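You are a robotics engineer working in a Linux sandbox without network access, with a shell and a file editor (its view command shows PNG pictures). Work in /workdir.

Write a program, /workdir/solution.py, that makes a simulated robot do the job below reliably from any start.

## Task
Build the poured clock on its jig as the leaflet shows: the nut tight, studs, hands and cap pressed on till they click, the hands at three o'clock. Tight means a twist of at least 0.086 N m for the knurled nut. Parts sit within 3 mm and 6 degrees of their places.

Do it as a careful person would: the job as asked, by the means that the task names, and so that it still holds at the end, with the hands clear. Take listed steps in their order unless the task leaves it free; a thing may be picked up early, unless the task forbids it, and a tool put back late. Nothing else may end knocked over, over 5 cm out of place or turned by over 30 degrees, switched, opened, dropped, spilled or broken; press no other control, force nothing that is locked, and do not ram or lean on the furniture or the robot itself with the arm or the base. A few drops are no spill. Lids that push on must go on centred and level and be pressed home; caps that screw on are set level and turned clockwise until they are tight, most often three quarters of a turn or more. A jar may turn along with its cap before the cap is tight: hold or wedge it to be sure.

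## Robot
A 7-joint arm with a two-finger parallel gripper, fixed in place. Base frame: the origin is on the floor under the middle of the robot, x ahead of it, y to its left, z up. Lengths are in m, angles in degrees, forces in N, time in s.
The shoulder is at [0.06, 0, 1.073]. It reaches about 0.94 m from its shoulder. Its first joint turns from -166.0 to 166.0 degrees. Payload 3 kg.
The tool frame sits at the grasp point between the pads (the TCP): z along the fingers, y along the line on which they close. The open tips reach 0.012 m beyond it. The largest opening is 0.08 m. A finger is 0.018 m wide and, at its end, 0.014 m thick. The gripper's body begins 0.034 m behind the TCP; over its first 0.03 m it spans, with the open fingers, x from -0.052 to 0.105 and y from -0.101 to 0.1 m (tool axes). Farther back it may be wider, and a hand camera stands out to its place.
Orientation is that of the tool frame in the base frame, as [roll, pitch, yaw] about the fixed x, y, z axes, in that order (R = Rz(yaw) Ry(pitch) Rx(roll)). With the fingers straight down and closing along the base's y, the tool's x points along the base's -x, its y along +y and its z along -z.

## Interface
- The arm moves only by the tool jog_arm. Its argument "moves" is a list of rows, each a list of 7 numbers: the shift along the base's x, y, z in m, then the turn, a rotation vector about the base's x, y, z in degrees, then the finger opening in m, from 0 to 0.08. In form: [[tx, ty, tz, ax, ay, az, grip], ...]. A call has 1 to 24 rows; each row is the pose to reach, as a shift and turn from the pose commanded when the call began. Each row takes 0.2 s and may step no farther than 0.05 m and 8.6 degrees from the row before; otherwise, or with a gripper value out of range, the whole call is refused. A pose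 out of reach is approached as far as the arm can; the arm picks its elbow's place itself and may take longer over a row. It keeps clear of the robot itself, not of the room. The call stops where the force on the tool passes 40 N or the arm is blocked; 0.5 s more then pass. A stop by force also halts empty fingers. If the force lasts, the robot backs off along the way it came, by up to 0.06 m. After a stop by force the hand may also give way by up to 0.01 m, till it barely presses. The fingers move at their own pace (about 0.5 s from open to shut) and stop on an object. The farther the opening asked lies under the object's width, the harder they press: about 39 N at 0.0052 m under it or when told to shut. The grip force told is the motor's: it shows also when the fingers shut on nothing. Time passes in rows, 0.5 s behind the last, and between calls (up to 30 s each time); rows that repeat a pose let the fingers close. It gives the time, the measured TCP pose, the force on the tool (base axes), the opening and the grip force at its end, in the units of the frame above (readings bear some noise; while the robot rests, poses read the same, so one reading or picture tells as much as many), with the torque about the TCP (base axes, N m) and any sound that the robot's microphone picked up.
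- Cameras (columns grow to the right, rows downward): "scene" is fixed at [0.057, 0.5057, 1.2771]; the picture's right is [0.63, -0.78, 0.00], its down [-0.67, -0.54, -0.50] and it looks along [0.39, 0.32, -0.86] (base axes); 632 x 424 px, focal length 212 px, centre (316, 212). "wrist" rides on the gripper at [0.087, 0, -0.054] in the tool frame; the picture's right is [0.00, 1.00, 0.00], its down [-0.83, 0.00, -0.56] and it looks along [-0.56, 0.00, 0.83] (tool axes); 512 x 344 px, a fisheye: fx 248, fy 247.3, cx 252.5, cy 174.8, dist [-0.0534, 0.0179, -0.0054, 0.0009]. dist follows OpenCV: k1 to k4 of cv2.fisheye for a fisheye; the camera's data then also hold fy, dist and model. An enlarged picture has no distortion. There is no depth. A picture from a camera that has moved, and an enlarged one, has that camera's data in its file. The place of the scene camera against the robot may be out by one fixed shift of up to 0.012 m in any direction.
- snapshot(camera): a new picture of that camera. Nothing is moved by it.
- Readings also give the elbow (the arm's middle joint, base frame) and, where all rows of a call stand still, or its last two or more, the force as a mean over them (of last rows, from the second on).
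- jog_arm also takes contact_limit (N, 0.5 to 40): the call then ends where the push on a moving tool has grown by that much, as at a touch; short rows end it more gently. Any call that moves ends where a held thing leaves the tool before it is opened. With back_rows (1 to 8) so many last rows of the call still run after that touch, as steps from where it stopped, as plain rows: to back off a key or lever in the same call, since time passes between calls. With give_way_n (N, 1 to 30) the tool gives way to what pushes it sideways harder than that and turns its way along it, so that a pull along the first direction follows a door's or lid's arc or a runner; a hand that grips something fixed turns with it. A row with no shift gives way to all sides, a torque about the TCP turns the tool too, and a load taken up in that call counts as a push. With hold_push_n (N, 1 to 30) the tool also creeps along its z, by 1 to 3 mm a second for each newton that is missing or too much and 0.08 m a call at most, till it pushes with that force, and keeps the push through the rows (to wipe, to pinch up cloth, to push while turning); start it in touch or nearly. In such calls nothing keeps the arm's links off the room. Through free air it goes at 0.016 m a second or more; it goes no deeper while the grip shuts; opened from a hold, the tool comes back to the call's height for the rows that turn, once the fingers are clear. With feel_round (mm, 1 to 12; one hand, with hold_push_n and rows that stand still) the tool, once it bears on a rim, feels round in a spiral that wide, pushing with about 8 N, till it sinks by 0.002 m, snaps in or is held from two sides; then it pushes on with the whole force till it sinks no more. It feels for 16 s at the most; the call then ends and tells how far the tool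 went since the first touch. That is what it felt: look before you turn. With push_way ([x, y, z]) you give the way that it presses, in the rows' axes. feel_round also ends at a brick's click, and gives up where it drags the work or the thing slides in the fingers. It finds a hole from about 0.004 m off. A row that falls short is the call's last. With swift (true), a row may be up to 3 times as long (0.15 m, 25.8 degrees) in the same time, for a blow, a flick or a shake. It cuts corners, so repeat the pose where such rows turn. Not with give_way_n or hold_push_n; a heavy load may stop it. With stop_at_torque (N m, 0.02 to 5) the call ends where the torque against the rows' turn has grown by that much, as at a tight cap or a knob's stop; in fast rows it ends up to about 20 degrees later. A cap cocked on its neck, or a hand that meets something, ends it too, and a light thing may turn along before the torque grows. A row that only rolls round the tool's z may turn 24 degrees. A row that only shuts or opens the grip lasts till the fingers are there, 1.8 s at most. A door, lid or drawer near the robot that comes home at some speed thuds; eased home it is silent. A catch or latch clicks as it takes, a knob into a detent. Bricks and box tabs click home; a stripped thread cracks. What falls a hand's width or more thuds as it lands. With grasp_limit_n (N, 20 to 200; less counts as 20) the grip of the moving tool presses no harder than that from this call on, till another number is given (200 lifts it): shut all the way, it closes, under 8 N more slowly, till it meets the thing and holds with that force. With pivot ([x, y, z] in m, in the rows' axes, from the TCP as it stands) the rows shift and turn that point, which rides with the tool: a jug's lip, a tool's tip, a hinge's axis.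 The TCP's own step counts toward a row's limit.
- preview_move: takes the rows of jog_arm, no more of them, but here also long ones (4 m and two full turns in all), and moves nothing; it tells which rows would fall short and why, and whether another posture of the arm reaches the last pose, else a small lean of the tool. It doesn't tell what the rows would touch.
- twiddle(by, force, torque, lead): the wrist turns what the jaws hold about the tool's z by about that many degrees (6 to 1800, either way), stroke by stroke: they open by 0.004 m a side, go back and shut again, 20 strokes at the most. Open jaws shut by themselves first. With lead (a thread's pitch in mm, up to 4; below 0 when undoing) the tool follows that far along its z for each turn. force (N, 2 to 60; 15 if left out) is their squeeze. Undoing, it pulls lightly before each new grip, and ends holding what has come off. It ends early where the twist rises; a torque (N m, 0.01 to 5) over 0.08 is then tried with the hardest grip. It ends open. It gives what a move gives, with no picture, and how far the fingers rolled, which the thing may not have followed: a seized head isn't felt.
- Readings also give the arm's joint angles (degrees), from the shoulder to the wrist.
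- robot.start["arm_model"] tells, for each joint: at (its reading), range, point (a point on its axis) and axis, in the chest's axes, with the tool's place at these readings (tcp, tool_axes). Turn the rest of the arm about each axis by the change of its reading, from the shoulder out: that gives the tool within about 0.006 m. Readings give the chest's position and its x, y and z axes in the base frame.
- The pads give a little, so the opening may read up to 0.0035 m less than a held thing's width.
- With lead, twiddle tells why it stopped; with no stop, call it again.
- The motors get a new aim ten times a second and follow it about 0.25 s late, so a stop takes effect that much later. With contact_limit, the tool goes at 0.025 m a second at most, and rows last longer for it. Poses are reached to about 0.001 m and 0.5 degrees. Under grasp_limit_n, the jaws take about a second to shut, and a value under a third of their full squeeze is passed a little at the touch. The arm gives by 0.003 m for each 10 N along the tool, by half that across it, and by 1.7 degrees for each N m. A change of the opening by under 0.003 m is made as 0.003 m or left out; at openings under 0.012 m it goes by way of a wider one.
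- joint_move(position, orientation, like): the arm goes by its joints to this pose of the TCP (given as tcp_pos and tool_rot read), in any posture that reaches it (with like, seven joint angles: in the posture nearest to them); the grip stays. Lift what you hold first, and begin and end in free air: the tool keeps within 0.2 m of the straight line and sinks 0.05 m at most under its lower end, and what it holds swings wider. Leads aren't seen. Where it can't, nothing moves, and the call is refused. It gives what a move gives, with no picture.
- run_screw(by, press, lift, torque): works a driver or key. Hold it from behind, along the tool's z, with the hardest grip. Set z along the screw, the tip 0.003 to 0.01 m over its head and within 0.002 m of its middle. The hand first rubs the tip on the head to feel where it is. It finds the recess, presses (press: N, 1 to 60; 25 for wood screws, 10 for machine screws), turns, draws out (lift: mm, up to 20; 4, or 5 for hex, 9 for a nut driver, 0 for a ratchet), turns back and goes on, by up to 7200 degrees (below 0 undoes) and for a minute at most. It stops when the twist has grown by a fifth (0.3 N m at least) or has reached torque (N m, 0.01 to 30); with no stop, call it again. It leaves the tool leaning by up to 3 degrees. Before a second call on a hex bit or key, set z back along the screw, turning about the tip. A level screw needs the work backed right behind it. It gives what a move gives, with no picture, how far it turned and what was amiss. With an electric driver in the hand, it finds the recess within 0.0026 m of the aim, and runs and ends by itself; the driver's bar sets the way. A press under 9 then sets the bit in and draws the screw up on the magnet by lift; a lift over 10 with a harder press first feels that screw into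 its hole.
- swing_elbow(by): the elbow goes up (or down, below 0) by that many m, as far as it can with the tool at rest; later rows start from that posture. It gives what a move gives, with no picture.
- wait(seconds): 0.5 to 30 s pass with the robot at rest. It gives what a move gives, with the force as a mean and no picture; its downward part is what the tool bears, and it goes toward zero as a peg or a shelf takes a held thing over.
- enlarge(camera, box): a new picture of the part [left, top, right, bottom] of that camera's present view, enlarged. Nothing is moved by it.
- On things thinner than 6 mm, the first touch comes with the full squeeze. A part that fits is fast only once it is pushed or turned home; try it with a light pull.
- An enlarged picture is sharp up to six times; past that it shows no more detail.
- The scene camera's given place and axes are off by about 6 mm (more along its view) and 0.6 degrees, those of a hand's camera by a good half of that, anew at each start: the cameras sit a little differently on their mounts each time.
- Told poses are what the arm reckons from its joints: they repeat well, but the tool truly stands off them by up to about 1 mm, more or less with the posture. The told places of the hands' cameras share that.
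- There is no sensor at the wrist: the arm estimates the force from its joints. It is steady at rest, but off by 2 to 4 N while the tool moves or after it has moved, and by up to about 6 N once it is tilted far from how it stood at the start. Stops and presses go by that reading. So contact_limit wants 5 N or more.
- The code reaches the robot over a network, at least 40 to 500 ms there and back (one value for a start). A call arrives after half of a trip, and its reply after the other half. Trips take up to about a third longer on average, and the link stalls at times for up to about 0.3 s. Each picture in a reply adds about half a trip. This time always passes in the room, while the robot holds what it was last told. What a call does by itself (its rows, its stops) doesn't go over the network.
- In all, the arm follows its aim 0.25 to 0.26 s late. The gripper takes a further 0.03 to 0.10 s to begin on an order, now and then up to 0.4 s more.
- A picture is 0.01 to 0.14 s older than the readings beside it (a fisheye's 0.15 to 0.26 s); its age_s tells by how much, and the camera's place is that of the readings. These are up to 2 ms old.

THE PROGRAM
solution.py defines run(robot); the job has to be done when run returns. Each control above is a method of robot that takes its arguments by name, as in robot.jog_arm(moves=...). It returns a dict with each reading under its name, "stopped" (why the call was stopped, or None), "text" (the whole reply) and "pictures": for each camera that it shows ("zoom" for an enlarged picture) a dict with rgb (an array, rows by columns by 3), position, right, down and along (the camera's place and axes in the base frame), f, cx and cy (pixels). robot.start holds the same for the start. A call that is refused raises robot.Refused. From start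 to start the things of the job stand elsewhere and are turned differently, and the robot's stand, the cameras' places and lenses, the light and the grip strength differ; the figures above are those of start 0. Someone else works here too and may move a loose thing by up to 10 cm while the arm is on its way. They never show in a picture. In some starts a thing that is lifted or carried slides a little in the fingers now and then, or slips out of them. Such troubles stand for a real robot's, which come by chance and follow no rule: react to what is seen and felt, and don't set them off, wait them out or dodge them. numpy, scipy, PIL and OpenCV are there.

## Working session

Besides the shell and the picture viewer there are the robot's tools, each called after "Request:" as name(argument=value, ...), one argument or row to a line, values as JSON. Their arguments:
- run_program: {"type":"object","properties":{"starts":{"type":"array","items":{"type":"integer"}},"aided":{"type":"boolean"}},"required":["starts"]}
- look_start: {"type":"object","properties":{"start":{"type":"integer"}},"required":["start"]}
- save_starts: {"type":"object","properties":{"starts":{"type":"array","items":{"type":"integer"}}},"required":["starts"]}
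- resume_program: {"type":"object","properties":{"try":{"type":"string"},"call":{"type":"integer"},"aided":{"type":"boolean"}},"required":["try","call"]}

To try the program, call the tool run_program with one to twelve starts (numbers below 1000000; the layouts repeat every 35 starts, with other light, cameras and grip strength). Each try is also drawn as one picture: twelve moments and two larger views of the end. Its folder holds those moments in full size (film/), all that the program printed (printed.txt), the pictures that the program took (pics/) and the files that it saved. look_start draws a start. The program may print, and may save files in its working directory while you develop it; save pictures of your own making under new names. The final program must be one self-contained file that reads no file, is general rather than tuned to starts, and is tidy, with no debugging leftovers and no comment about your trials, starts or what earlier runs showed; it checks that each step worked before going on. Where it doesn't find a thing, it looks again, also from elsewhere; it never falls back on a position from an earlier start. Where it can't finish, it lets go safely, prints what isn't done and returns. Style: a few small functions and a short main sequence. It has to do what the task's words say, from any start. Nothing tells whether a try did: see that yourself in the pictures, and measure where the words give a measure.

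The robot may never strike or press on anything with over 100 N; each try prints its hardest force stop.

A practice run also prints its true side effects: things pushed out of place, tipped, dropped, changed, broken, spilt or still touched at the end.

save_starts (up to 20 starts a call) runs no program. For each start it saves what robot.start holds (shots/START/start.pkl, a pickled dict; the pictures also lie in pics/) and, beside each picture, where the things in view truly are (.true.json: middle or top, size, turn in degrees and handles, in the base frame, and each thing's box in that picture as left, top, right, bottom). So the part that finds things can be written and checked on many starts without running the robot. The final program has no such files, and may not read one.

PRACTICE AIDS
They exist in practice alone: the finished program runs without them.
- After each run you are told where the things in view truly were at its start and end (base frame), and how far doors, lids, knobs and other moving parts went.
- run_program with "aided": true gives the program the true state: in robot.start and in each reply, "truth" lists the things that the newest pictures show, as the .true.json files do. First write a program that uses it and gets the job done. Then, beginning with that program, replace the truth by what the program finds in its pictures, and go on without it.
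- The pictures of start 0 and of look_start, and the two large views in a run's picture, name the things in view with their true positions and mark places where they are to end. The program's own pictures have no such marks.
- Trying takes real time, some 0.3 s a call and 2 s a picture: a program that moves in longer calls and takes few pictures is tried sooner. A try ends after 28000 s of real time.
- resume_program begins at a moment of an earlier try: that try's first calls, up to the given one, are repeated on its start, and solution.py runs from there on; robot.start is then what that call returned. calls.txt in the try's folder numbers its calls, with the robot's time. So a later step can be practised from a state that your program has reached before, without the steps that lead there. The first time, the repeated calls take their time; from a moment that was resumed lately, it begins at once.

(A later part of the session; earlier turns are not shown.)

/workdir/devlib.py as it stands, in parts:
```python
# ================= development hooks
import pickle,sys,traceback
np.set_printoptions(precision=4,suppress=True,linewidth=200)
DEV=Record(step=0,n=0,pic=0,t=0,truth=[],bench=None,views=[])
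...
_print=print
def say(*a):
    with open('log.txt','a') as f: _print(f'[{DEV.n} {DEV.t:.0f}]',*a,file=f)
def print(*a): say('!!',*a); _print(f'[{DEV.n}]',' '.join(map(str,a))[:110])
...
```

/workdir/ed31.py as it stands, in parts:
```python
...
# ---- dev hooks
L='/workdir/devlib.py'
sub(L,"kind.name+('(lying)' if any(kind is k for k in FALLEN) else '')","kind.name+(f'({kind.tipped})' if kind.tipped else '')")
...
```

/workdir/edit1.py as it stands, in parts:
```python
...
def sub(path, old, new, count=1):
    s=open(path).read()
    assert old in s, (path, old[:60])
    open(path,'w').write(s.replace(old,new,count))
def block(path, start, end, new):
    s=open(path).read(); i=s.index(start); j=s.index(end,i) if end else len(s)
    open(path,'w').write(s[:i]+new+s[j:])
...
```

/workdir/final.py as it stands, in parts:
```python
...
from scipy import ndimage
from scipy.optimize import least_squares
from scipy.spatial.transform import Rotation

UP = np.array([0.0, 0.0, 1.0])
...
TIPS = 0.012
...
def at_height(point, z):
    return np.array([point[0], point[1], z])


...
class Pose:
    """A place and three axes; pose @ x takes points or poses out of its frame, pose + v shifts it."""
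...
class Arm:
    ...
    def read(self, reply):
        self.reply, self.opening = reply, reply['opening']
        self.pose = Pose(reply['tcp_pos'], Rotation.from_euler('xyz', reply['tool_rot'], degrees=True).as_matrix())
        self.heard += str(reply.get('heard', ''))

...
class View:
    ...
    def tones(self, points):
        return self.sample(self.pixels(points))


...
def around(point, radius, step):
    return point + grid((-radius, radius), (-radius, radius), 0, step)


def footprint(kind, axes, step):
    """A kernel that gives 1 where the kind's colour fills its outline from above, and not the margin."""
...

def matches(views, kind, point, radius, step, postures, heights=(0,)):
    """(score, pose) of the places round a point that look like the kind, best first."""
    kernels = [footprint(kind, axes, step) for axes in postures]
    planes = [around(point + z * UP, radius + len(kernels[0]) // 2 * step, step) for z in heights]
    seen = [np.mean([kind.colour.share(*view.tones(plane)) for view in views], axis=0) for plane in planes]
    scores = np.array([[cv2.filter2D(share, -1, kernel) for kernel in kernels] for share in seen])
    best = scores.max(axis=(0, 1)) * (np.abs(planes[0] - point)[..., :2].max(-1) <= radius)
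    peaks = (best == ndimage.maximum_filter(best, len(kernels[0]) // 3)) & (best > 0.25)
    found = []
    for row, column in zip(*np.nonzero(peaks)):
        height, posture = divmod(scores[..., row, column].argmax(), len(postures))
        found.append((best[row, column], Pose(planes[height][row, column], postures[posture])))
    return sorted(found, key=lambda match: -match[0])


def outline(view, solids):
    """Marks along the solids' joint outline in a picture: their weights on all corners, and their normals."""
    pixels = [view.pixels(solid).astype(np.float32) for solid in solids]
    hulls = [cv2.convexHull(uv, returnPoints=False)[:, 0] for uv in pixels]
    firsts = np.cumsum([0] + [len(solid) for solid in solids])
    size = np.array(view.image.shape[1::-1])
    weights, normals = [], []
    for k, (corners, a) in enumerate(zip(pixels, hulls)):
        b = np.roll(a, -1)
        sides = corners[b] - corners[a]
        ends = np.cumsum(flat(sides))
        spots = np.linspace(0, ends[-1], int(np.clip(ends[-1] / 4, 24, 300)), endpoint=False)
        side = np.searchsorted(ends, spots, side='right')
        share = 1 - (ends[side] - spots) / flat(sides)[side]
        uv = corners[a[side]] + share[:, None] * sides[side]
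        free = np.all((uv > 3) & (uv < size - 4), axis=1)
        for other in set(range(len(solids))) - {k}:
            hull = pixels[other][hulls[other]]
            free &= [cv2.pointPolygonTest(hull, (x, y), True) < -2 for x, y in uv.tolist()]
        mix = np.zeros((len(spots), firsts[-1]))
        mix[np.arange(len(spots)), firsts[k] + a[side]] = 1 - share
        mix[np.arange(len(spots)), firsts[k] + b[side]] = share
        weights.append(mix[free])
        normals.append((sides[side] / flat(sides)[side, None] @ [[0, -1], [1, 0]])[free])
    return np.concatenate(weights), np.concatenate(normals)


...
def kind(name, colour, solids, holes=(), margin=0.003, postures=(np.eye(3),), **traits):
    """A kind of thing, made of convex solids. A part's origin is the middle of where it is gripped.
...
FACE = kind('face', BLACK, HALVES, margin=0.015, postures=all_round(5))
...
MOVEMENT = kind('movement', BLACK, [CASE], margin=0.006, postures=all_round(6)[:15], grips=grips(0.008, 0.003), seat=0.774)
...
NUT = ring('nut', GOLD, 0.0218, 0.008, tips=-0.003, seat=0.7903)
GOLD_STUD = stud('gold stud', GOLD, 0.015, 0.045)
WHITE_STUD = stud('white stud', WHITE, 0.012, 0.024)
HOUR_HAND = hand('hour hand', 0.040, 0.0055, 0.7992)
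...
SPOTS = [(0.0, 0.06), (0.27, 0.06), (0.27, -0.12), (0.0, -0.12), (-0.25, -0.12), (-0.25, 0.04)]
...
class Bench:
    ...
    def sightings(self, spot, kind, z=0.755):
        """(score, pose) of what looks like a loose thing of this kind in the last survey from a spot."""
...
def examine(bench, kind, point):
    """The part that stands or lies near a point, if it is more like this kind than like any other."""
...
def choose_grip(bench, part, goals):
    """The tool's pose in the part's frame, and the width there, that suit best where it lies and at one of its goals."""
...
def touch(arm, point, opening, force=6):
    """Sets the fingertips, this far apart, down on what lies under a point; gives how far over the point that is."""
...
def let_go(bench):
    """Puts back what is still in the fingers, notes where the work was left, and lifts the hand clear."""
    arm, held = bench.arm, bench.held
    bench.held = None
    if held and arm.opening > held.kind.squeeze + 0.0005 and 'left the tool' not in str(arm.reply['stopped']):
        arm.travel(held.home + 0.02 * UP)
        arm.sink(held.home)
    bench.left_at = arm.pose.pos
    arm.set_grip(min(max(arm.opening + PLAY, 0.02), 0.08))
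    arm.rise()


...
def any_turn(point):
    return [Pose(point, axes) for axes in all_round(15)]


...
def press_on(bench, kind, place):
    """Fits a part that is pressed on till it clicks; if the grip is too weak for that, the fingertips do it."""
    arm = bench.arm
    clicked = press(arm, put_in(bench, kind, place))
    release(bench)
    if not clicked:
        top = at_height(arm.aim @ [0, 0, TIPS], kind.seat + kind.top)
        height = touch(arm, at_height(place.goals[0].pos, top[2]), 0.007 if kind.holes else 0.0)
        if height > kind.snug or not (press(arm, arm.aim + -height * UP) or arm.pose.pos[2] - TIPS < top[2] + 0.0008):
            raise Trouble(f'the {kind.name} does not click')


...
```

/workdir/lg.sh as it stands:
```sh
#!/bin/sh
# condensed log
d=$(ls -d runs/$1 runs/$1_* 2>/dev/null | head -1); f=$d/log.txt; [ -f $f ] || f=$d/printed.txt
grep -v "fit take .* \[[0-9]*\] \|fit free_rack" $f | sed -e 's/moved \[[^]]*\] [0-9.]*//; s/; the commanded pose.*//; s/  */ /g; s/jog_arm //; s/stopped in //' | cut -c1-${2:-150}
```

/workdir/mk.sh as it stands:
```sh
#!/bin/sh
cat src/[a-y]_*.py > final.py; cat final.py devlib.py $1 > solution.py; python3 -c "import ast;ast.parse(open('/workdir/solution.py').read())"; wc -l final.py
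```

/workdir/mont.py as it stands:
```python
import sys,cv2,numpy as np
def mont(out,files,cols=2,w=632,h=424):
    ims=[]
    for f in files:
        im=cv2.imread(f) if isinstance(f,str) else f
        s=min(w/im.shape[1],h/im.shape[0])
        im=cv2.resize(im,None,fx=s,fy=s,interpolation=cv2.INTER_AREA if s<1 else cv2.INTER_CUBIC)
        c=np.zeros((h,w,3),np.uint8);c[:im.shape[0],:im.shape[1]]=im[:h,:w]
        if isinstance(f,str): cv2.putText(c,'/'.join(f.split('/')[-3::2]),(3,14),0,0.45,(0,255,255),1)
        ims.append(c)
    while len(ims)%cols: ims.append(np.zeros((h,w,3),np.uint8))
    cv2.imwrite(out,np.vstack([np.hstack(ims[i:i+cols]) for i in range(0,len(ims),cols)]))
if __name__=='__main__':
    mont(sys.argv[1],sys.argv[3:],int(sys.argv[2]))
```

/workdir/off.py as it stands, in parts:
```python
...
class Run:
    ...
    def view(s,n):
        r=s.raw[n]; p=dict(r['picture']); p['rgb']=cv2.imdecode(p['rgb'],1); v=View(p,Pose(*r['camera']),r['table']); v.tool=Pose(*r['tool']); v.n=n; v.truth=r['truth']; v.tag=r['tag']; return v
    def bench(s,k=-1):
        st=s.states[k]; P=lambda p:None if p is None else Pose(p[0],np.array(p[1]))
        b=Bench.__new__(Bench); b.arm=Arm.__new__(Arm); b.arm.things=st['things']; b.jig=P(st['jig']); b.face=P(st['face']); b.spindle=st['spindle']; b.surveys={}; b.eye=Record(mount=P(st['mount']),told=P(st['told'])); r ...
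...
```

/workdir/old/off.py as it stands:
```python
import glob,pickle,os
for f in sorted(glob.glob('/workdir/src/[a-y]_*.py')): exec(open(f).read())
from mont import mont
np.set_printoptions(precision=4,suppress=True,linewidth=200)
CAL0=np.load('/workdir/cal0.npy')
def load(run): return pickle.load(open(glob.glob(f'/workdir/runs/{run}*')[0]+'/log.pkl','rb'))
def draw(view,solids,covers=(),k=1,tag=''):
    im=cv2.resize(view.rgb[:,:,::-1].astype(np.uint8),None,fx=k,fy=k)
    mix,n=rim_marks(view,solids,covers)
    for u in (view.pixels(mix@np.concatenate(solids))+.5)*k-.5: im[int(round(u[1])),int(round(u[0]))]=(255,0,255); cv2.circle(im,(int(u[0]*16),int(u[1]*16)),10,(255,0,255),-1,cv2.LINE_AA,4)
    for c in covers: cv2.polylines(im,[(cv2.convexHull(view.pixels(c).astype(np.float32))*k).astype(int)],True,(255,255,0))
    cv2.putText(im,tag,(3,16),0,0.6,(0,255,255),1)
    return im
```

View /workdir/runs/031_start9/film.png

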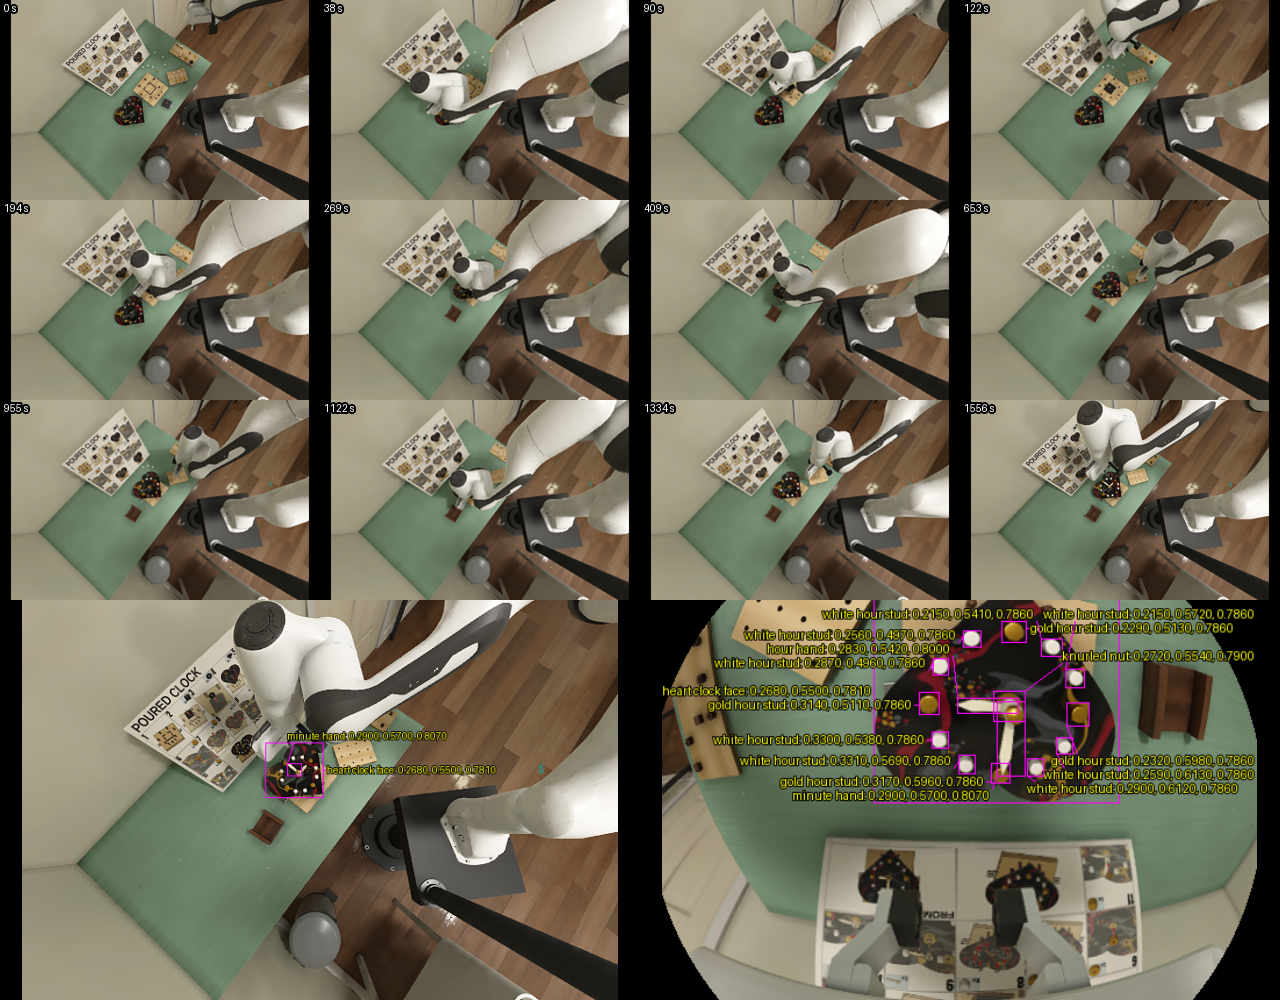

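```bash
cd /workdir && for r in runs/031_start9 runs/031_start3; do ls -la --time-style=full-iso $r | head -20; ls $r/pics | wc -l; ls -la --time-style=full-iso $r/pics | sed -n '4p;$p'; done; ./lg.sh 031_start3 150 | grep -v "fit take\|fit examine\|  held\|grip at\|ring_pose" | grep -v "^\[[0-9 ]*\] # \[[^]]*\] F \[[^]]*\] w [0-9.]* *$" | head -150
```

```text
total 16572
drwxr-xr-x  4 agent agent     4096 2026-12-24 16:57:06.828484378 +0000 .
drwxr-xr-x 59 agent agent     4096 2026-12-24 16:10:27.748484378 +0000 ..
-rw-r--r--  1 agent agent    12151 1970-01-01 00:00:00.000000000 +0000 calls.txt
drwxr-xr-x  2 agent agent     4096 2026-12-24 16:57:06.416484378 +0000 film
-rw-r--r--  1 agent agent  1571280 1970-01-01 00:00:00.000000000 +0000 film.png
-rw-r--r--  1 agent agent   660270 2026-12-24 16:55:32.028484378 +0000 fits.pkl
-rw-r--r--  1 agent agent    35521 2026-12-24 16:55:34.944484378 +0000 log.txt
drwxr-xr-x  2 agent agent    12288 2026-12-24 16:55:31.975340144 +0000 pics
-rw-r--r--  1 agent agent       46 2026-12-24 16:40:27.644440958 +0000 printed.txt
-rw-r--r--  1 agent agent    66170 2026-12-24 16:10:26.387923100 +0000 solution.py
-rw-r--r--  1 agent agent  4323580 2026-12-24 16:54:21.148484378 +0000 states.pkl
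-rw-r--r--  1 agent agent 10240530 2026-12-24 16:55:32.004484378 +0000 views.pkl
340
-rw-r--r-- 1 agent agent    199 1970-01-01 00:00:00.000000000 +0000 000_scene.json
-rw-r--r-- 1 agent agent 289359 1970-01-01 00:00:00.000000000 +0000 656_zoom.png
total 15684
drwxr-xr-x  4 agent agent    4096 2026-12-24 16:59:00.932484378 +0000 .
drwxr-xr-x 59 agent agent    4096 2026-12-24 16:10:27.748484378 +0000 ..
-rw-r--r--  1 agent agent   12552 1970-01-01 00:00:00.000000000 +0000 calls.txt
drwxr-xr-x  2 agent agent    4096 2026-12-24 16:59:00.644484378 +0000 film
-rw-r--r--  1 agent agent 1458831 1970-01-01 00:00:00.000000000 +0000 film.png
-rw-r--r--  1 agent agent  639157 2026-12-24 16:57:24.644484378 +0000 fits.pkl
-rw-r--r--  1 agent agent   37425 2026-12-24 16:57:28.008484378 +0000 log.txt
drwxr-xr-x  2 agent agent   12288 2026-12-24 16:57:24.561632329 +0000 pics
-rw-r--r--  1 agent agent       0 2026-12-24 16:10:28.380198973 +0000 printed.txt
-rw-r--r--  1 agent agent   66170 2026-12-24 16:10:27.754980940 +0000 solution.py
-rw-r--r--  1 agent agent 4032643 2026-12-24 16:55:53.548484378 +0000 states.pkl
-rw-r--r--  1 agent agent 9749508 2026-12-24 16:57:24.600484378 +0000 views.pkl
336
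-rw-r--r-- 1 agent agent    199 1970-01-01 00:00:00.000000000 +0000 000_scene.json
-rw-r--r-- 1 agent agent 279487 1970-01-01 00:00:00.000000000 +0000 677_zoom.png
[0 0] == look_round
[15 19] leaflet [[-0.4238 0.2099 0.74 ]
 [ 0.5738 0.1401 0.74 ]]
[19 28] fit find_face face [9] [0.6415 0.3598 0.7801] yaw -73.1 tilt 0.0 q 0.94 | true [ 0.5 -1.8 -4.1] yaw -73.0 tilt 0 z [0.772, 0.78]
[31 46] mount [0.06 4.8035 2.3443] 0.15481403427109985
[35 59] fit measure_jig nest [16, 17] [0.6349 0.1511 0.7627] yaw -90.0 tilt 0.0 q 0.94 
[35 59] == seat_movement
[48 92] held [-0.0784 0.0294 15.4168] w 0.0069 26.1 aim-pose [-0.0355 -0.2074 0.532 ] [29, 32, -14, 117, 14, 33, 5]
[50 96] # [0.6363, 0.1507, 0.7941] F [0.1, 1.2, 1.7] w 0.0069 row 7: touch
[51 106] # [0.6352, 0.1503, 0.7908] F [0.0, 2.2, 1.3] w 0.0069 row 3: it sank and bears again, or is held from two sides; {'the tool went since the fi
[52 107] lowered: tool-goal [0.2 0.2 1.2832] F [1.1, 2.0, 2.3]
[58 113] fit seat_movement spindle [23, 24] [0.6351 0.1503 0.7725] yaw -90.0 tilt 0.0 q 0.98 
[58 113] == clear_studs
[77 157] held [-0.2293 0.11 10.3992] w 0.014 20.9 aim-pose [0.367 0.0681 0.2647] [19, 24, -17, 137, 19, 21, 1]
[79 161] lowered: tool-goal [0.569 0.3228 0.0004] F [1.2, 0.9, 1.8]
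[100 207] held [0.138 0.0582 9.8826] w 0.011 26.6 aim-pose [ 0.0862 -0.375 -0.2631] [13, 30, -22, 128, 25, 26, 2]
[102 211] lowered: tool-goal [ 0.4882 0.2139 -0.2824] F [1.1, 1.4, 2.8]
[123 262] held [ 0.301 0.1341 10.3897] w 0.011 26.1 aim-pose [0.0605 0.1067 0.4263] [20, 28, -19, 130, 21, 25, -1]
[125 265] lowered: tool-goal [-0.3472 0.2072 -0.5888] F [1.5, 1.6, 1.7]
[131 274] == put_washer rubber washer
[144 295] held [0.5341 0.0668 9.3692] w 0.0274 9.9 aim-pose [-0.3124 -0.455 -0.4544] [30, 32, -17, 110, 15, 48, 4]
[146 300] lowered: tool-goal [ 0.104 -0.3021 0.5881] F [-1.2, 1.0, 3.3]
[147 301] # [0.6367, 0.1501, 0.7886] F [-0.4, -0.1, 1.8] w 0.0363 row 1: the force on the tool passed its limit at 40 N (the 
[151 306] # [0.6354, 0.1503, 0.79] F [-1.1, 0.3, 2.3] w 0.0122 row 8: touch
[151 306] touch 1.0
[151 306] == lay_face
[156 317] fit find_face face [57] [0.6473 0.3607 0.7795] yaw -73.0 tilt 0.0 q 0.94 | true [ 0.7 -1.7 -23.5] yaw -67.0 tilt 0 z [0.74, 0.772]
[162 334] guide [47, 41, -16, 107, -145, 7, 76] [-1.6, 2.9, 0.5] 0.0504
[163 339] guide [48, 34, -14, 117, -151, 24, 81] [1.8, 4.0, 4.5] 0.0156
[164 342] guide [50, 32, -13, 123, -154, 40, 85] [0.5, 6.0, 1.8] 0.0085
[165 344] guide [52, 27, -13, 131, -154, 57, 85] [-1.4, 5.7, -3.2] 0.0078
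[166 347] guide [48, 21, -21, 149, -151, 66, 91] [-0.9, 4.8, -3.1] 0.0078
[168 347] fit face_in_hand face [59, 60] [0.5542 0.1517 0.86 ] yaw -90.4 tilt 10.3 q 0.92 
[169 349] guide [48, 25, -20, 148, -151, 69, 93] [-1.5, 4.6, -3.1] 0.0078
[170 353] guide [46, 24, -20, 146, -152, 60, 92] [0.2, 5.4, -2.6] 0.0078
[173 362] == seat_face
[178 373] # [0.6356, 0.1498, 0.7981] F [0.2, 0.3, 1.1] w 0.0156 row 13: touch
[178 373] touch 1.1
[178 373] == measure_face
[183 382] == put_washer brass washer
[196 413] held [-0.2535 0.0393 9.1535] w 0.0196 7.2 aim-pose [ 0.0981 -0.1331 -0.1086] [-14, 31, 28, 117, -24, 38, 31]
[198 418] lowered: tool-goal [0.0651 0.2824 0.5431] F [-0.1, 1.8, 2.6]
[203 424] # [0.6351, 0.1512, 0.7998] F [-0.9, -0.1, 1.3] w 0.0124 row 8: touch
[203 424] touch 1.2
[203 424] == start_nut
[217 457] held [0.6947 0.0948 8.6204] w 0.0212 25.7 aim-pose [-0.2267 0.1164 0.1216] [-11, 30, 26, 117, -21, 37, 29]
[219 461] lowered: tool-goal [ 0.1041 -0.1587 0.5878] F [0.7, 1.5, 1.6]
[220 463] == tighten_nut
[225 511] # twiddle [0.6356, 0.1508, 0.7985] F [0.4, 1.1, 0.3] w 0.034 {'fingers rolled': 720.0, 'strokes': 5}
[229 566] # twiddle [0.6347, 0.1497, 0.7988] F [0.9, 1.0, 0.7] w 0.0329 {'fingers rolled': 720.0, 'strokes': 6}
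[233 609] # twiddle [0.6345, 0.1498, 0.7985] F [-0.2, 0.9, -0.2] w 0.034 {'fingers rolled': 720.0, 'strokes': 5}
[237 629] # twiddle [0.635, 0.1501, 0.8019] F [-0.6, 1.4, 1.5] w 0.0317 the twist at the wrist rose to the torque asked for {'fingers rolled': 39.0, '
[241 644] # twiddle [0.6349, 0.1501, 0.8007] F [0.7, 0.8, 0.2] w 0.0329 the twist at the wrist rose to the torque asked for {'fingers rolled': 11.0, '
[245 663] # twiddle [0.6347, 0.1503, 0.8019] F [1.4, 0.9, 1.5] w 0.0329 {'fingers rolled': 90.0, 'strokes': 3}
[249 680] # twiddle [0.635, 0.1504, 0.8017] F [-0.1, 1.5, 1.0] w 0.0329 the twist at the wrist rose to the torque asked for {'fingers rolled': 11.0, '
[256 689] fit find_nut nut [73, 74] [0.6353 0.1508 0.7902] yaw 0.1 tilt 0.1 q 0.75 | true [-0.3 -0.8 -0.2] yaw 112.0 tilt 0 z [0.786, 0.794]
[256 689] == measure_face
[260 694] == set_stud 12
[273 733] held [ 0.5012 0.103 10.5588] w 0.0138 22.2 aim-pose [-0.0659 -0.1513 -0.2448] [8, 38, 6, 103, -6, 39, 17]
[275 737] lowered: tool-goal [0.2071 0.5277 1.3401] F [-0.5, 0.3, 4.5]
[279 742] pressed False [ 0.8071 -0.1723 -1.4599]
[284 748] # [0.6969, 0.1474, 0.8089] F [0.8, 0.4, 1.2] w 0.0 row 7: touch
[284 748] touch 2.9
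[286 751] # [0.6965, 0.1473, 0.8077] F [-4.7, 0.7, 17.9] w 0.0 {'heard': 'snap'}
[287 752] pressed True [-1.1 -0.4 2.1]
[287 752] == set_stud 3
[301 786] held [ 0.4592 0.104 10.0303] w 0.0138 25.0 aim-pose [-0.0879 0.4821 -0.1674] [5, 28, 4, 121, -3, 31, 11]
[303 790] lowered: tool-goal [0.4925 0.1568 0.9679] F [-0.2, 0.3, 2.9]
[306 794] # [0.6346, 0.09, 0.798] F [-3.4, -0.8, 15.8] w 0.0138 {'heard': 'snap'}
[307 795] pressed True [ 0.8925 0.2568 -1.3321]
[308 796] == set_stud 6
[322 836] held [ 0.4069 0.0832 10.7312] w 0.0138 21.0 aim-pose [-0.4102 -0.0664 0.3842] [11, 23, 5, 129, -4, 28, 20]
[324 840] lowered: tool-goal [0.6586 0.202 0.9683] F [-0.9, 1.4, 2.5]
[328 844] pressed False [ 0.5586 -0.598 -2.2317]
[333 851] # [0.5771, 0.1532, 0.8088] F [0.1, 0.2, 1.8] w 0.0 row 8: touch
[333 851] touch 2.8
[335 854] # [0.5766, 0.153, 0.8075] F [-5.9, -1.1, 19.2] w 0.0 {'heard': 'snap'}
[336 855] pressed True [-0.5 -0.2 1.6]
[336 855] == set_stud 9
[350 889] held [-0.0795 0.0335 9.8322] w 0.014 24.6 aim-pose [-0.369 0.0016 -0.017 ] [16, 32, 4, 112, -4, 35, 22]
[352 893] lowered: tool-goal [0.4872 0.2504 0.9678] F [0.1, -0.2, 1.0]
[355 897] # [0.6391, 0.2105, 0.7979] F [-3.2, 0.0, 13.8] w 0.014 {'heard': 'snap'}
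[356 898] pressed True [-0.0128 0.0504 -1.0322]
[357 899] == set_stud 1
[371 946] held [ 0.3442 -0.0382 10.2874] w 0.0106 25.7 aim-pose [-0.0015 -0.5253 -0.1083] [5, 35, 6, 107, -5, 37, -16]
[373 949] lowered: tool-goal [0.009 0.539 1.6113] F [0.6, -0.1, 3.6]
[376 953] # [0.6874, 0.1181, 0.7996] F [-5.3, 0.1, 17.1] w 0.011 {'heard': 'snap'}
[377 954] pressed True [ 0.109 -0.261 0.0113]
[378 955] == set_stud 2
[392 1001] held [ 0.3493 0.1118 10.5469] w 0.0108 26.2 aim-pose [ 0.1167 -0.0474 0.0053] [7, 32, 2, 114, -2, 35, 11]
[394 1005] # [0.6638, 0.0968, 0.8017] F [0.9, 0.6, 1.7] w 0.0108 row 7: touch
[394 1005] lowered: tool-goal [-0.0161 0.1081 1.6526] F [0.9, 0.6, 1.7]
[397 1009] # [0.6649, 0.0964, 0.7993] F [-4.7, 0.3, 19.4] w 0.0108 {'heard': 'snap'}
[398 1010] pressed True [ 0.2839 -0.1919 -0.7474]
[399 1011] == set_stud 4
[413 1058] held [0.3783 0.0741 9.6705] w 0.0108 25.6 aim-pose [-0.2672 0.112 -0.0137] [8, 25, 2, 126, -2, 29, 12]
[415 1063] # [0.6044, 0.0995, 0.8004] F [-0.1, -0.1, 0.5] w 0.0108 row 7: touch
[415 1063] lowered: tool-goal [ 0.7999 -0.0057 1.23 ] F [-0.1, -0.1, 0.5]
[417 1065] # [0.6041, 0.0995, 0.7988] F [-0.1, -1.7, 12.8] w 0.0108 {'heard': 'snap'}
[418 1066] pressed True [ 0.3999 -0.0057 -0.37 ]
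[419 1067] == set_stud 5
[433 1112] held [ 0.2703 0.0641 10.164 ] w 0.0108 25.1 aim-pose [ 0.0124 -0.0605 -0.3306] [16, 23, -3, 130, 2, 27, 42]
[435 1116] lowered: tool-goal [0.3136 0.2383 1.2353] F [0.4, -0.6, 4.6]
[437 1118] # [0.5833, 0.122, 0.7991] F [-2.6, -2.3, 13.7] w 0.0108 {'heard': 'snap'}
[438 1119] pressed True [ 0.9136 -0.0617 -0.4647]
[439 1120] == set_stud 7
[453 1161] held [-0.2915 0.171 9.7926] w 0.011 26.6 aim-pose [-0.4772 0.0714 0.411 ] [12, 26, 7, 126, -6, 29, -6]
[455 1165] # [0.5853, 0.1822, 0.8011] F [-2.4, -0.5, 2.5] w 0.011 row 7: touch
[455 1165] lowered: tool-goal [0.4693 0.3684 1.8089] F [-2.4, -0.5, 2.5]
[457 1168] # [0.5849, 0.1822, 0.7993] F [-2.8, -0.2, 14.3] w 0.011 {'heard': 'snap'}
[458 1169] pressed True [-0.3307 0.0684 0.1089]
[459 1170] == set_stud 8
[473 1211] held [-0.1816 0.0713 10.5648] w 0.0108 25.8 aim-pose [ 0.2327 -0.0676 0.0235] [18, 28, 2, 120, -2, 32, 22]
[475 1215] lowered: tool-goal [0.0223 0.2801 1.1362] F [-0.7, -0.6, 3.7]
[478 1218] # [0.6077, 0.2034, 0.7985] F [-5.8, -1.6, 18.3] w 0.011 {'heard': 'snap'}
[479 1219] pressed True [-0.0777 -0.2199 -1.3638]
[480 1221] == set_stud 10
[494 1261] held [ 0.4793 0.0413 10.1956] w 0.011 25.8 aim-pose [-0.4523 -0.0293 -0.1934] [18, 36, 1, 106, -1, 38, 19]
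[496 1265] # [0.6677, 0.2009, 0.8017] F [-0.7, -0.3, 1.5] w 0.011 row 7: touch
[496 1265] lowered: tool-goal [0.3084 0.0436 2.0011] F [-0.7, -0.3, 1.5]
[499 1269] # [0.6682, 0.2012, 0.7995] F [-6.2, -0.6, 19.0] w 0.011 {'heard': 'snap'}
[500 1270] pressed True [-0.0916 -0.1564 -0.1989]
[501 1271] == set_stud 11
[527 1369] held [ 0.3417 0.0563 10.5858] w 0.011 25.8 aim-pose [ 0.1648 -0.1082 0.3343] [-1, 39, 18, 102, -17, 41, -63]
[529 1373] lowered: tool-goal [ 0.1195 -0.2193 1.6139] F [0.0, -0.5, 3.9]
[532 1376] # [0.6887, 0.1784, 0.8001] F [-3.8, -1.6, 16.8] w 0.011 {'heard': 'snap'}
[533 1377] pressed True [-0.0805 0.3807 0.1139]
[534 1379] == find_centre
[539 1385] fit find_nut nut [143, 144] [0.6347 0.1503 0.7908] yaw -0.1 tilt 0.1 q 0.83 | true [-0.7 -1.3 -0.8] yaw 113.0 tilt 0 z [0.786, 0.794]
[539 1385] == set_hand hour hand 3
[552 1449] held [-0.0821 0.085 9.4922] w 0.0131 26.0 aim-pose [-0.2663 -0.3115 -0.3763] [-3, 28, 18, 118, -14, 36, -63]
[554 1453] lowered: tool-goal [ 0.1218 -0.0072 1.5075] F [-2.0, 0.3, 4.5]
[557 1457] # [0.6353, 0.1507, 0.808] F [-6.7, 0.6, 20.3] w 0.0131 {'heard': 'snap'}
[558 1458] pressed True [-0.0782 -0.0072 -0.8925]
[559 1459] == aim_hand hour hand 3
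[564 1466] == set_hand minute hand 12
[577 1512] held [ 0.3471 -0.1715 8.7663] w 0.0131 26.1 aim-pose [-0.1215 -0.0078 0.1393] [13, 27, 2, 118, -1, 35, 18]
[579 1515] # [0.635, 0.1506, 0.8268] F [-0.2, 0.1, 2.2] w 0.0131 row 3: touch
[580 1533] # [0.6351, 0.1506, 0.8158] F [0.6, -2.1, 10.5] w 0.0131 {'the tool went since the first touch': [-0.0007, -0.0003, 0.0]}
[581 1534] lowered: tool-goal [0. 0.1 0.5332] F [0.3, -2.4, 12.4]
[585 1538] pressed False [0.4 0.4 0.4332]
[590 1545] # [0.6332, 0.1519, 0.8241] F [-1.2, -0.8, 2.2] w 0.0064 row 4: touch
[590 1545] touch 2.6
[592 1548] # [0.633, 0.1517, 0.8226] F [-4.2, -0.4, 15.3] w 0.0064 {'heard': 'snap'}
[593 1549] pressed True [-0.5 -0.4 1.2]
[593 1549] == aim_hand minute hand 12
[598 1553] == set_cap
[611 1587] held [-0.3815 0.0566 9.333 ] w 0.0113 25.9 aim-pose [ 0.0054 -0.3763 -0.163 ] [13, 27, 2, 118, -1, 36, 16]
[613 1591] # [0.6352, 0.1509, 0.8251] F [-0.8, 0.5, 2.9] w 0.0113 row 7: touch
[613 1591] lowered: tool-goal [0.3748 0.4065 0.7654] F [-0.8, 0.5, 2.9]
```

```bash
cd /workdir && cat off.py && cat edit1.py && cat > prof.py <<'EOF'
exec(open('/workdir/off.py').read())
import cProfile,pstats,time
R=Run('031_start9')
print([(v['n'],v['call'],v['tag']) for v in R.raw[60:90]] if isinstance(R.raw,list) else [(v['n'],v['call'],v['tag']) for v in list(R.raw.values())[60:90]])
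EOF
python3 prof.py
```

```text
import glob,pickle,os,time
for f in sorted(glob.glob('/workdir/src/[a-y]_*.py')): exec(compile(open(f).read(),f,'exec'))
from mont import mont
np.set_printoptions(precision=4,suppress=True,linewidth=200)
def rundir(run): return sorted(glob.glob(f'/workdir/runs/{run}*'),key=len)[0]
def load(run): return pickle.load(open(rundir(run)+'/log.pkl','rb'))
MOUNT0=Pose([0.0866,0,-0.0536],Rotation.from_matrix(np.array([[0.0, -0.827, -0.5622], [1.0, 0.0, 0.0], [0.0, -0.5622, 0.827]])).as_matrix())
def oldview(c,mount=MOUNT0,table=None):
    tool=camera_pose(c)@MOUNT0.inverse(); v=View(c,tool@mount,table); v.tool=tool; return v
def draw(view,kind=None,pose=None,k=1,tag=''):
    im=cv2.resize(view.picture['rgb'][:,:,::-1].astype(np.uint8),None,fx=k,fy=k)
    if kind and pose:
        S=[pose@s for s in kind.solids]; mix,n=outline(view,S)
        for u in (view.pixels(mix@np.concatenate(S))+.5)*k-.5: cv2.circle(im,(int(u[0]*16),int(u[1]*16)),14,(255,0,255),-1,cv2.LINE_AA,4)
    cv2.putText(im,tag,(3,20),0,0.7,(0,255,255),2)
    return im
def classes(view):
    t=view.image.transpose(2,0,1)
    im=GOLD.share(*t)[...,None]*[0,220,255]+WHITE.share(*t)[...,None]*[255,255,255]+BLACK.share(*t)[...,None]*[255,60,0]+WOOD.share(*t)[...,None]*[0,0,140]
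    return np.clip(im,0,255).astype(np.uint8)
def unpickle(path):
    if not os.path.exists(path): return []
    out=[]
    with open(path,'rb') as f:
        while True:
            try: out.append(pickle.load(f))
            except EOFError: return out
class Run:
    def __init__(s,name):
        s.dir=rundir(name); s.raw={v['n']:v for v in unpickle(s.dir+'/views.pkl')}; s.fits=unpickle(s.dir+'/fits.pkl'); s.states=unpickle(s.dir+'/states.pkl')
    def view(s,n):
        r=s.raw[n]; p=dict(r['picture']); p['rgb']=cv2.imdecode(p['rgb'],1); v=View(p,Pose(*r['camera']),r['table']); v.tool=Pose(*r['tool']); v.n=n; v.truth=r['truth']; v.tag=r['tag']; return v
    def bench(s,k=-1):
        st=s.states[k]; P=lambda p:None if p is None else Pose(p[0],np.array(p[1]))
        b=Bench.__new__(Bench); b.arm=Arm.__new__(Arm); b.arm.things=st['things']; b.jig=P(st['jig']); b.face=P(st['face']); b.spindle=st['spindle']; b.surveys={}; b.eye=Record(mount=P(st['mount']),told=P(st['told'])); return b
    def pic(s,n):
        v=s.view(n); fs=[f for f in s.fits if n in f['views']]
        if not fs: return draw(v,tag=f'{n} {v.tag[:22]}')
        f=fs[-1]; return draw(v,Record(solids=f['solids']),Pose(*f['pose']),tag=f"{n} {f['who'][:14]} {f['q']:.2f}")
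def sheet(ims,cols=4,size=400,name='m'):
    ims=[cv2.copyMakeBorder(i,0,max(i.shape[:2])-i.shape[0],0,max(i.shape[:2])-i.shape[1],0) for i in ims]
    ims=[cv2.resize(i,(size,size),interpolation=cv2.INTER_AREA) for i in ims]
    while len(ims)%cols: ims.append(ims[0]*0)
    cv2.imwrite(f'/workdir/pics/{name}.png',np.vstack([np.hstack(ims[i:i+cols]) for i in range(0,len(ims),cols)]))
import re
def sub(path, old, new, count=1):
    s=open(path).read()
    assert old in s, (path, old[:60])
    open(path,'w').write(s.replace(old,new,count))
def block(path, start, end, new):
    s=open(path).read(); i=s.index(start); j=s.index(end,i) if end else len(s)
    open(path,'w').write(s[:i]+new+s[j:])
A,B,C,D,E,F=[f'/workdir/src/{n}.py' for n in 'a_base b_see c_kit d_find e_handle f_steps'.split()]
[(61, 207, 'measure_face/run/run'), (62, 209, 'measure_face/run/run'), (63, 211, 'survey/search/find'), (64, 213, 'examine/find/put_in'), (65, 215, 'examine/find/put_in'), (66, 217, 'survey/search/find'), (67, 219, 'examine/find/put_in'), (68, 221, 'examine/find/put_in'), (69, 223, 'take/carry/put_in'), (70, 228, 'take_aim/lower/carry'), (71, 238, 'survey/search/find'), (72, 240, 'examine/find/put_in'), (73, 242, 'examine/find/put_in'), (74, 244, 'take/carry/put_in'), (75, 249, 'take_aim/lower/carry'), (76, 259, 'survey/search/find'), (77, 261, 'examine/find/put_in'), (78, 263, 'examine/find/put_in'), (79, 265, 'take/carry/put_in'), (80, 270, 'take_aim/lower/carry'), (81, 280, 'survey/search/find'), (82, 282, 'examine/find/put_in'), (83, 284, 'examine/find/put_in'), (84, 286, 'take/carry/put_in'), (85, 291, 'take_aim/lower/carry'), (86, 301, 'survey/search/find'), (87, 303, 'examine/find/put_in'), (88, 305, 'examine/find/put_in'), (89, 307, 'take/carry/put_in'), (90, 312, 'take_aim/lower/carry')]
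```

```bash
cd /workdir && cat > prof.py <<'EOF'
exec(open('/workdir/off.py').read())
import cProfile,pstats,time
cv2.setNumThreads(1)
R=Run('031_start9')
k=[i for i,s in enumerate(R.states) if s['call']<=300][-1]
b=R.bench(k); b.fitted=R.states[k]['fitted']
b.surveys={s:R.view(3+i) for i,s in enumerate(SPOTS)}
b.stereo=lambda *a:[R.view(87),R.view(88)]
f=[f for f in R.fits if f['views']==[87,88]][0]
pt=f['pose'][0]
def T(name,fn):
    t=time.process_time(); r=fn(); print(name,round(time.process_time()-t,2)); return r
T('sight white',lambda:b.sightings(SPOTS[0],WHITE_STUD))
T('sight hour',lambda:b.sightings(SPOTS[0],HOUR_HAND))
T('sight gold',lambda:b.sightings(SPOTS[0],GOLD_STUD))
T('sight mov',lambda:b.sightings(SPOTS[0],MOVEMENT))
pr=cProfile.Profile(); pr.enable()
part=T('examine',lambda:examine(b,WHITE_STUD,pt))
T('grip',lambda:choose_grip(b,part,any_turn(b.spindle+.79*UP)))
pr.disable(); pstats.Stats(pr).sort_stats('cumtime').print_stats(18)
EOF
python3 prof.py | cut -c1-150; nproc; cat runs/031_start9/calls.txt | sed -n 299,321p
```

```text
sight white 0.27
sight hour 3.8
sight gold 0.18
sight mov 0.73
examine 18.01
grip 0.7
         300216 function calls (298063 primitive calls) in 18.718 seconds

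   Ordered by: cumulative time
   List reduced from 249 to 18 due to restriction <18>

   ncalls  tottime  percall  cumtime  percall filename:lineno(function)
        2    0.000    0.000   18.718    9.359 /workdir/prof.py:11(T)
        1    0.000    0.000   18.014   18.014 /workdir/prof.py:18(<lambda>)
        1    0.001    0.001   18.014   18.014 /workdir/src/d_find.py:175(examine)
        5    0.043    0.009   17.864    3.573 /workdir/src/b_see.py:106(matches)
     2123   17.315    0.008   17.315    0.008 {filter2D}
        1    0.000    0.000    0.704    0.704 /workdir/prof.py:19(<lambda>)
        1    0.012    0.012    0.702    0.702 /workdir/src/e_handle.py:17(choose_grip)
     1320    0.057    0.000    0.603    0.000 /workdir/src/e_handle.py:8(awkwardness)
      123    0.001    0.000    0.404    0.003 {built-in method builtins.min}
     1080    0.004    0.000    0.402    0.000 /workdir/src/e_handle.py:23(<genexpr>)
     1320    0.006    0.000    0.298    0.000 /workdir/src/a_base.py:113(wrist_turn)
     1320    0.040    0.000    0.285    0.000 /workdir/src/a_base.py:106(attitude)
    10141    0.253    0.000    0.253    0.000 {built-in method numpy.array}
      118    0.000    0.000    0.165    0.001 /workdir/src/b_see.py:39(tones)
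     1320    0.048    0.000    0.128    0.000 /workdir/src/a_base.py:133(clearances)
9148/7039    0.087    0.000    0.113    0.000 /workdir/src/a_base.py:72(__matmul__)
        3    0.000    0.000    0.106    0.035 /workdir/src/d_find.py:157(best_fit)


2
299 763.6 s jog_arm
300 766.5 s jog_arm
301 766.5 s enlarge
302 768.8 s jog_arm
303 768.9 s enlarge
304 770.4 s jog_arm
305 770.5 s enlarge
306 795.9 s jog_arm
307 796.0 s enlarge
308 799.5 s jog_arm
309 801.3 s jog_arm
310 803.1 s jog_arm
311 805.3 s jog_arm
312 805.4 s enlarge
313 806.9 s jog_arm
314 808.9 s jog_arm
315 810.1 s jog_arm
316 811.3 s jog_arm
317 812.5 s jog_arm
318 813.2 s jog_arm
319 814.6 s jog_arm
320 817.4 s jog_arm
321 819.8 s jog_arm
```

```bash
cd /workdir && cp -r src old/src_031 && cat > ed32.py <<'EOF'
from edit1 import *
sub(A,"from scipy.optimize import least_squares\n","from scipy.optimize import least_squares\nfrom scipy.signal import fftconvolve\n")
block(B,"def matches(","def outline(",'''def matches(views, kind, point, radius, step, postures, heights=(0,)):
    """(score, pose) of the places round a point that look like the kind, best first."""
    kernels = np.array([footprint(kind, axes, step) for axes in postures])
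    half = kernels.shape[1] // 2
    planes = [around(point + z * UP, radius + half * step, step) for z in heights]
    seen = np.float32([np.mean([kind.colour.share(*view.tones(plane)) for view in views], axis=0) for plane in planes])
    scores = fftconvolve(seen[:, None], kernels[None, :, ::-1, ::-1], 'valid', axes=(2, 3))
    best, found = scores.max(axis=(0, 1)), []
    for row, column in np.argwhere((best == ndimage.maximum_filter(best, 2 * half // 3)) & (best > 0.25)):
        height, posture = divmod(scores[..., row, column].argmax(), len(postures))
        found.append((best[row, column], Pose(planes[height][row + half, column + half], postures[posture])))
    return sorted(found, key=lambda match: -match[0])


''')
EOF
cat > prof2.py <<'EOF'
exec(open('/workdir/off.py').read())
R=Run('031_start9')
k=[i for i,s in enumerate(R.states) if s['call']<=300][-1]
b=R.bench(k); b.fitted=R.states[k]['fitted']
b.surveys={s:R.view(3+i) for i,s in enumerate(SPOTS)}
for kd in WHITE_STUD,GOLD_STUD,HOUR_HAND,MOVEMENT,FACE,NUT:
    print(kd.name,[[(round(float(s),2),*np.round(p.pos[:2],3).tolist()) for s,p in b.sightings(sp,kd)[:2]] for sp in SPOTS[1:5]])
EOF
python3 prof2.py; python3 ed32.py; python3 prof2.py; python3 prof.py | head -8
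```

```text
white stud [[(0.79, 0.376, 0.344), (0.79, 0.37, 0.377)], [(0.75, 0.378, 0.343), (0.74, 0.372, 0.375)], [(0.47, 0.126, 0.438), (0.39, 0.067, 0.397)], [(0.49, 0.105, 0.631), (0.48, 0.099, 0.753)]]
gold stud [[(0.75, 0.399, 0.495), (0.74, 0.515, 0.23)], [(0.67, 0.307, 0.364), (0.66, 0.313, 0.331)], [(0.33, 0.138, 0.625)], [(0.49, 0.063, 0.739), (0.4, 0.113, 0.77)]]
hour hand [[(0.71, 0.503, 0.313), (0.59, 0.572, 0.283)], [(0.4, 0.189, 0.286), (0.35, 0.414, 0.434)], [(0.44, 0.065, 0.397), (0.28, 0.106, 0.424)], []]
movement [[], [], [(0.63, 0.147, 0.464), (0.38, 0.043, 0.418)], [(0.53, 0.07, 0.641), (0.45, 0.088, 0.793)]]
face [[], [(0.42, 0.158, 0.279)], [(0.56, 0.002, 0.43)], [(0.69, 0.12, 0.692)]]
nut [[(0.69, 0.472, 0.272), (0.3, 0.396, 0.494)], [(0.42, 0.316, 0.3), (0.42, 0.317, 0.301)], [], [(0.37, 0.122, 0.765), (0.31, 0.061, 0.723)]]
white stud [[(0.79, 0.376, 0.344), (0.79, 0.37, 0.377)], [(0.75, 0.378, 0.343), (0.74, 0.372, 0.375)], [(0.47, 0.126, 0.438), (0.39, 0.067, 0.397)], [(0.49, 0.105, 0.631), (0.48, 0.099, 0.753)]]
gold stud [[(0.75, 0.399, 0.495), (0.74, 0.515, 0.23)], [(0.67, 0.307, 0.364), (0.66, 0.313, 0.331)], [(0.33, 0.138, 0.625)], [(0.49, 0.063, 0.739), (0.4, 0.113, 0.77)]]
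hour hand [[(0.71, 0.503, 0.313), (0.59, 0.572, 0.283)], [(0.4, 0.189, 0.286), (0.35, 0.414, 0.434)], [(0.44, 0.065, 0.397), (0.28, 0.106, 0.424)], []]
movement [[], [], [(0.63, 0.147, 0.464), (0.38, 0.043, 0.418)], [(0.53, 0.07, 0.641), (0.45, 0.088, 0.793)]]
face [[], [(0.42, 0.158, 0.279)], [(0.56, 0.002, 0.43)], [(0.69, 0.12, 0.692)]]
nut [[(0.69, 0.472, 0.272), (0.3, 0.396, 0.494)], [(0.42, 0.316, 0.3), (0.42, 0.317, 0.301)], [], [(0.37, 0.122, 0.765), (0.31, 0.061, 0.723)]]
sight white 0.08
sight hour 1.35
sight gold 0.07
sight mov 0.07
examine 2.63
grip 0.7
         299253 function calls (297108 primitive calls) in 3.329 seconds
```

```bash
cd /workdir && free -m; cat /sys/fs/cgroup/memory.max 2>/dev/null; cat > ed33.py <<'EOF'
from edit1 import *
sub(B,"""    scores = fftconvolve(seen[:, None], kernels[None, :, ::-1, ::-1], 'valid', axes=(2, 3))
""","""    scores = np.stack([fftconvolve(seen, kernel[None, ::-1, ::-1], 'valid', axes=(1, 2)) for kernel in kernels], 1)
""")
sub(F,"""        top = at_height(arm.aim @ [0, 0, TIPS], kind.seat + kind.top)
        height = touch(arm, at_height(place.goals[0].pos, top[2]), 0.007 if kind.holes else 0.0)
""","""        top = place.goals[0].pos + kind.top * UP
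        height = touch(arm, top, 0.007 if kind.holes else 0.0)
""")
sub(E,"arm.opening > held.kind.squeeze + 0.0005","arm.opening > held.kind.squeeze + 0.0007")
sub('/workdir/devlib.py',"""_print(f'[{DEV.n} {DEV.t:.0f}]',*a,file=f)""","""_print(f'[{DEV.n} {DEV.t:.0f}]',*a,*([f'real {time.time()-T0:.0f} cpu {time.process_time():.0f}'] if a[0] in('==','end') else []),file=f)""")
sub('/workdir/devlib.py',"import pickle,sys,traceback\n","import pickle,sys,traceback,time\nT0=time.time()\n")
EOF
python3 ed33.py; /usr/bin/time -v python3 prof.py 2>&1 | grep "sight\|^examine\|Maximum res"; python3 prof.py | head -6; ./mk.sh
```

```text
               total        used        free      shared  buff/cache   available
Mem:            3984         348        3469          13         393        3636
Swap:              0           0           0
sight white 0.13
sight hour 0.5
sight gold 0.07
sight mov 0.09
examine 1.85
grip 0.87
1231 final.py
```

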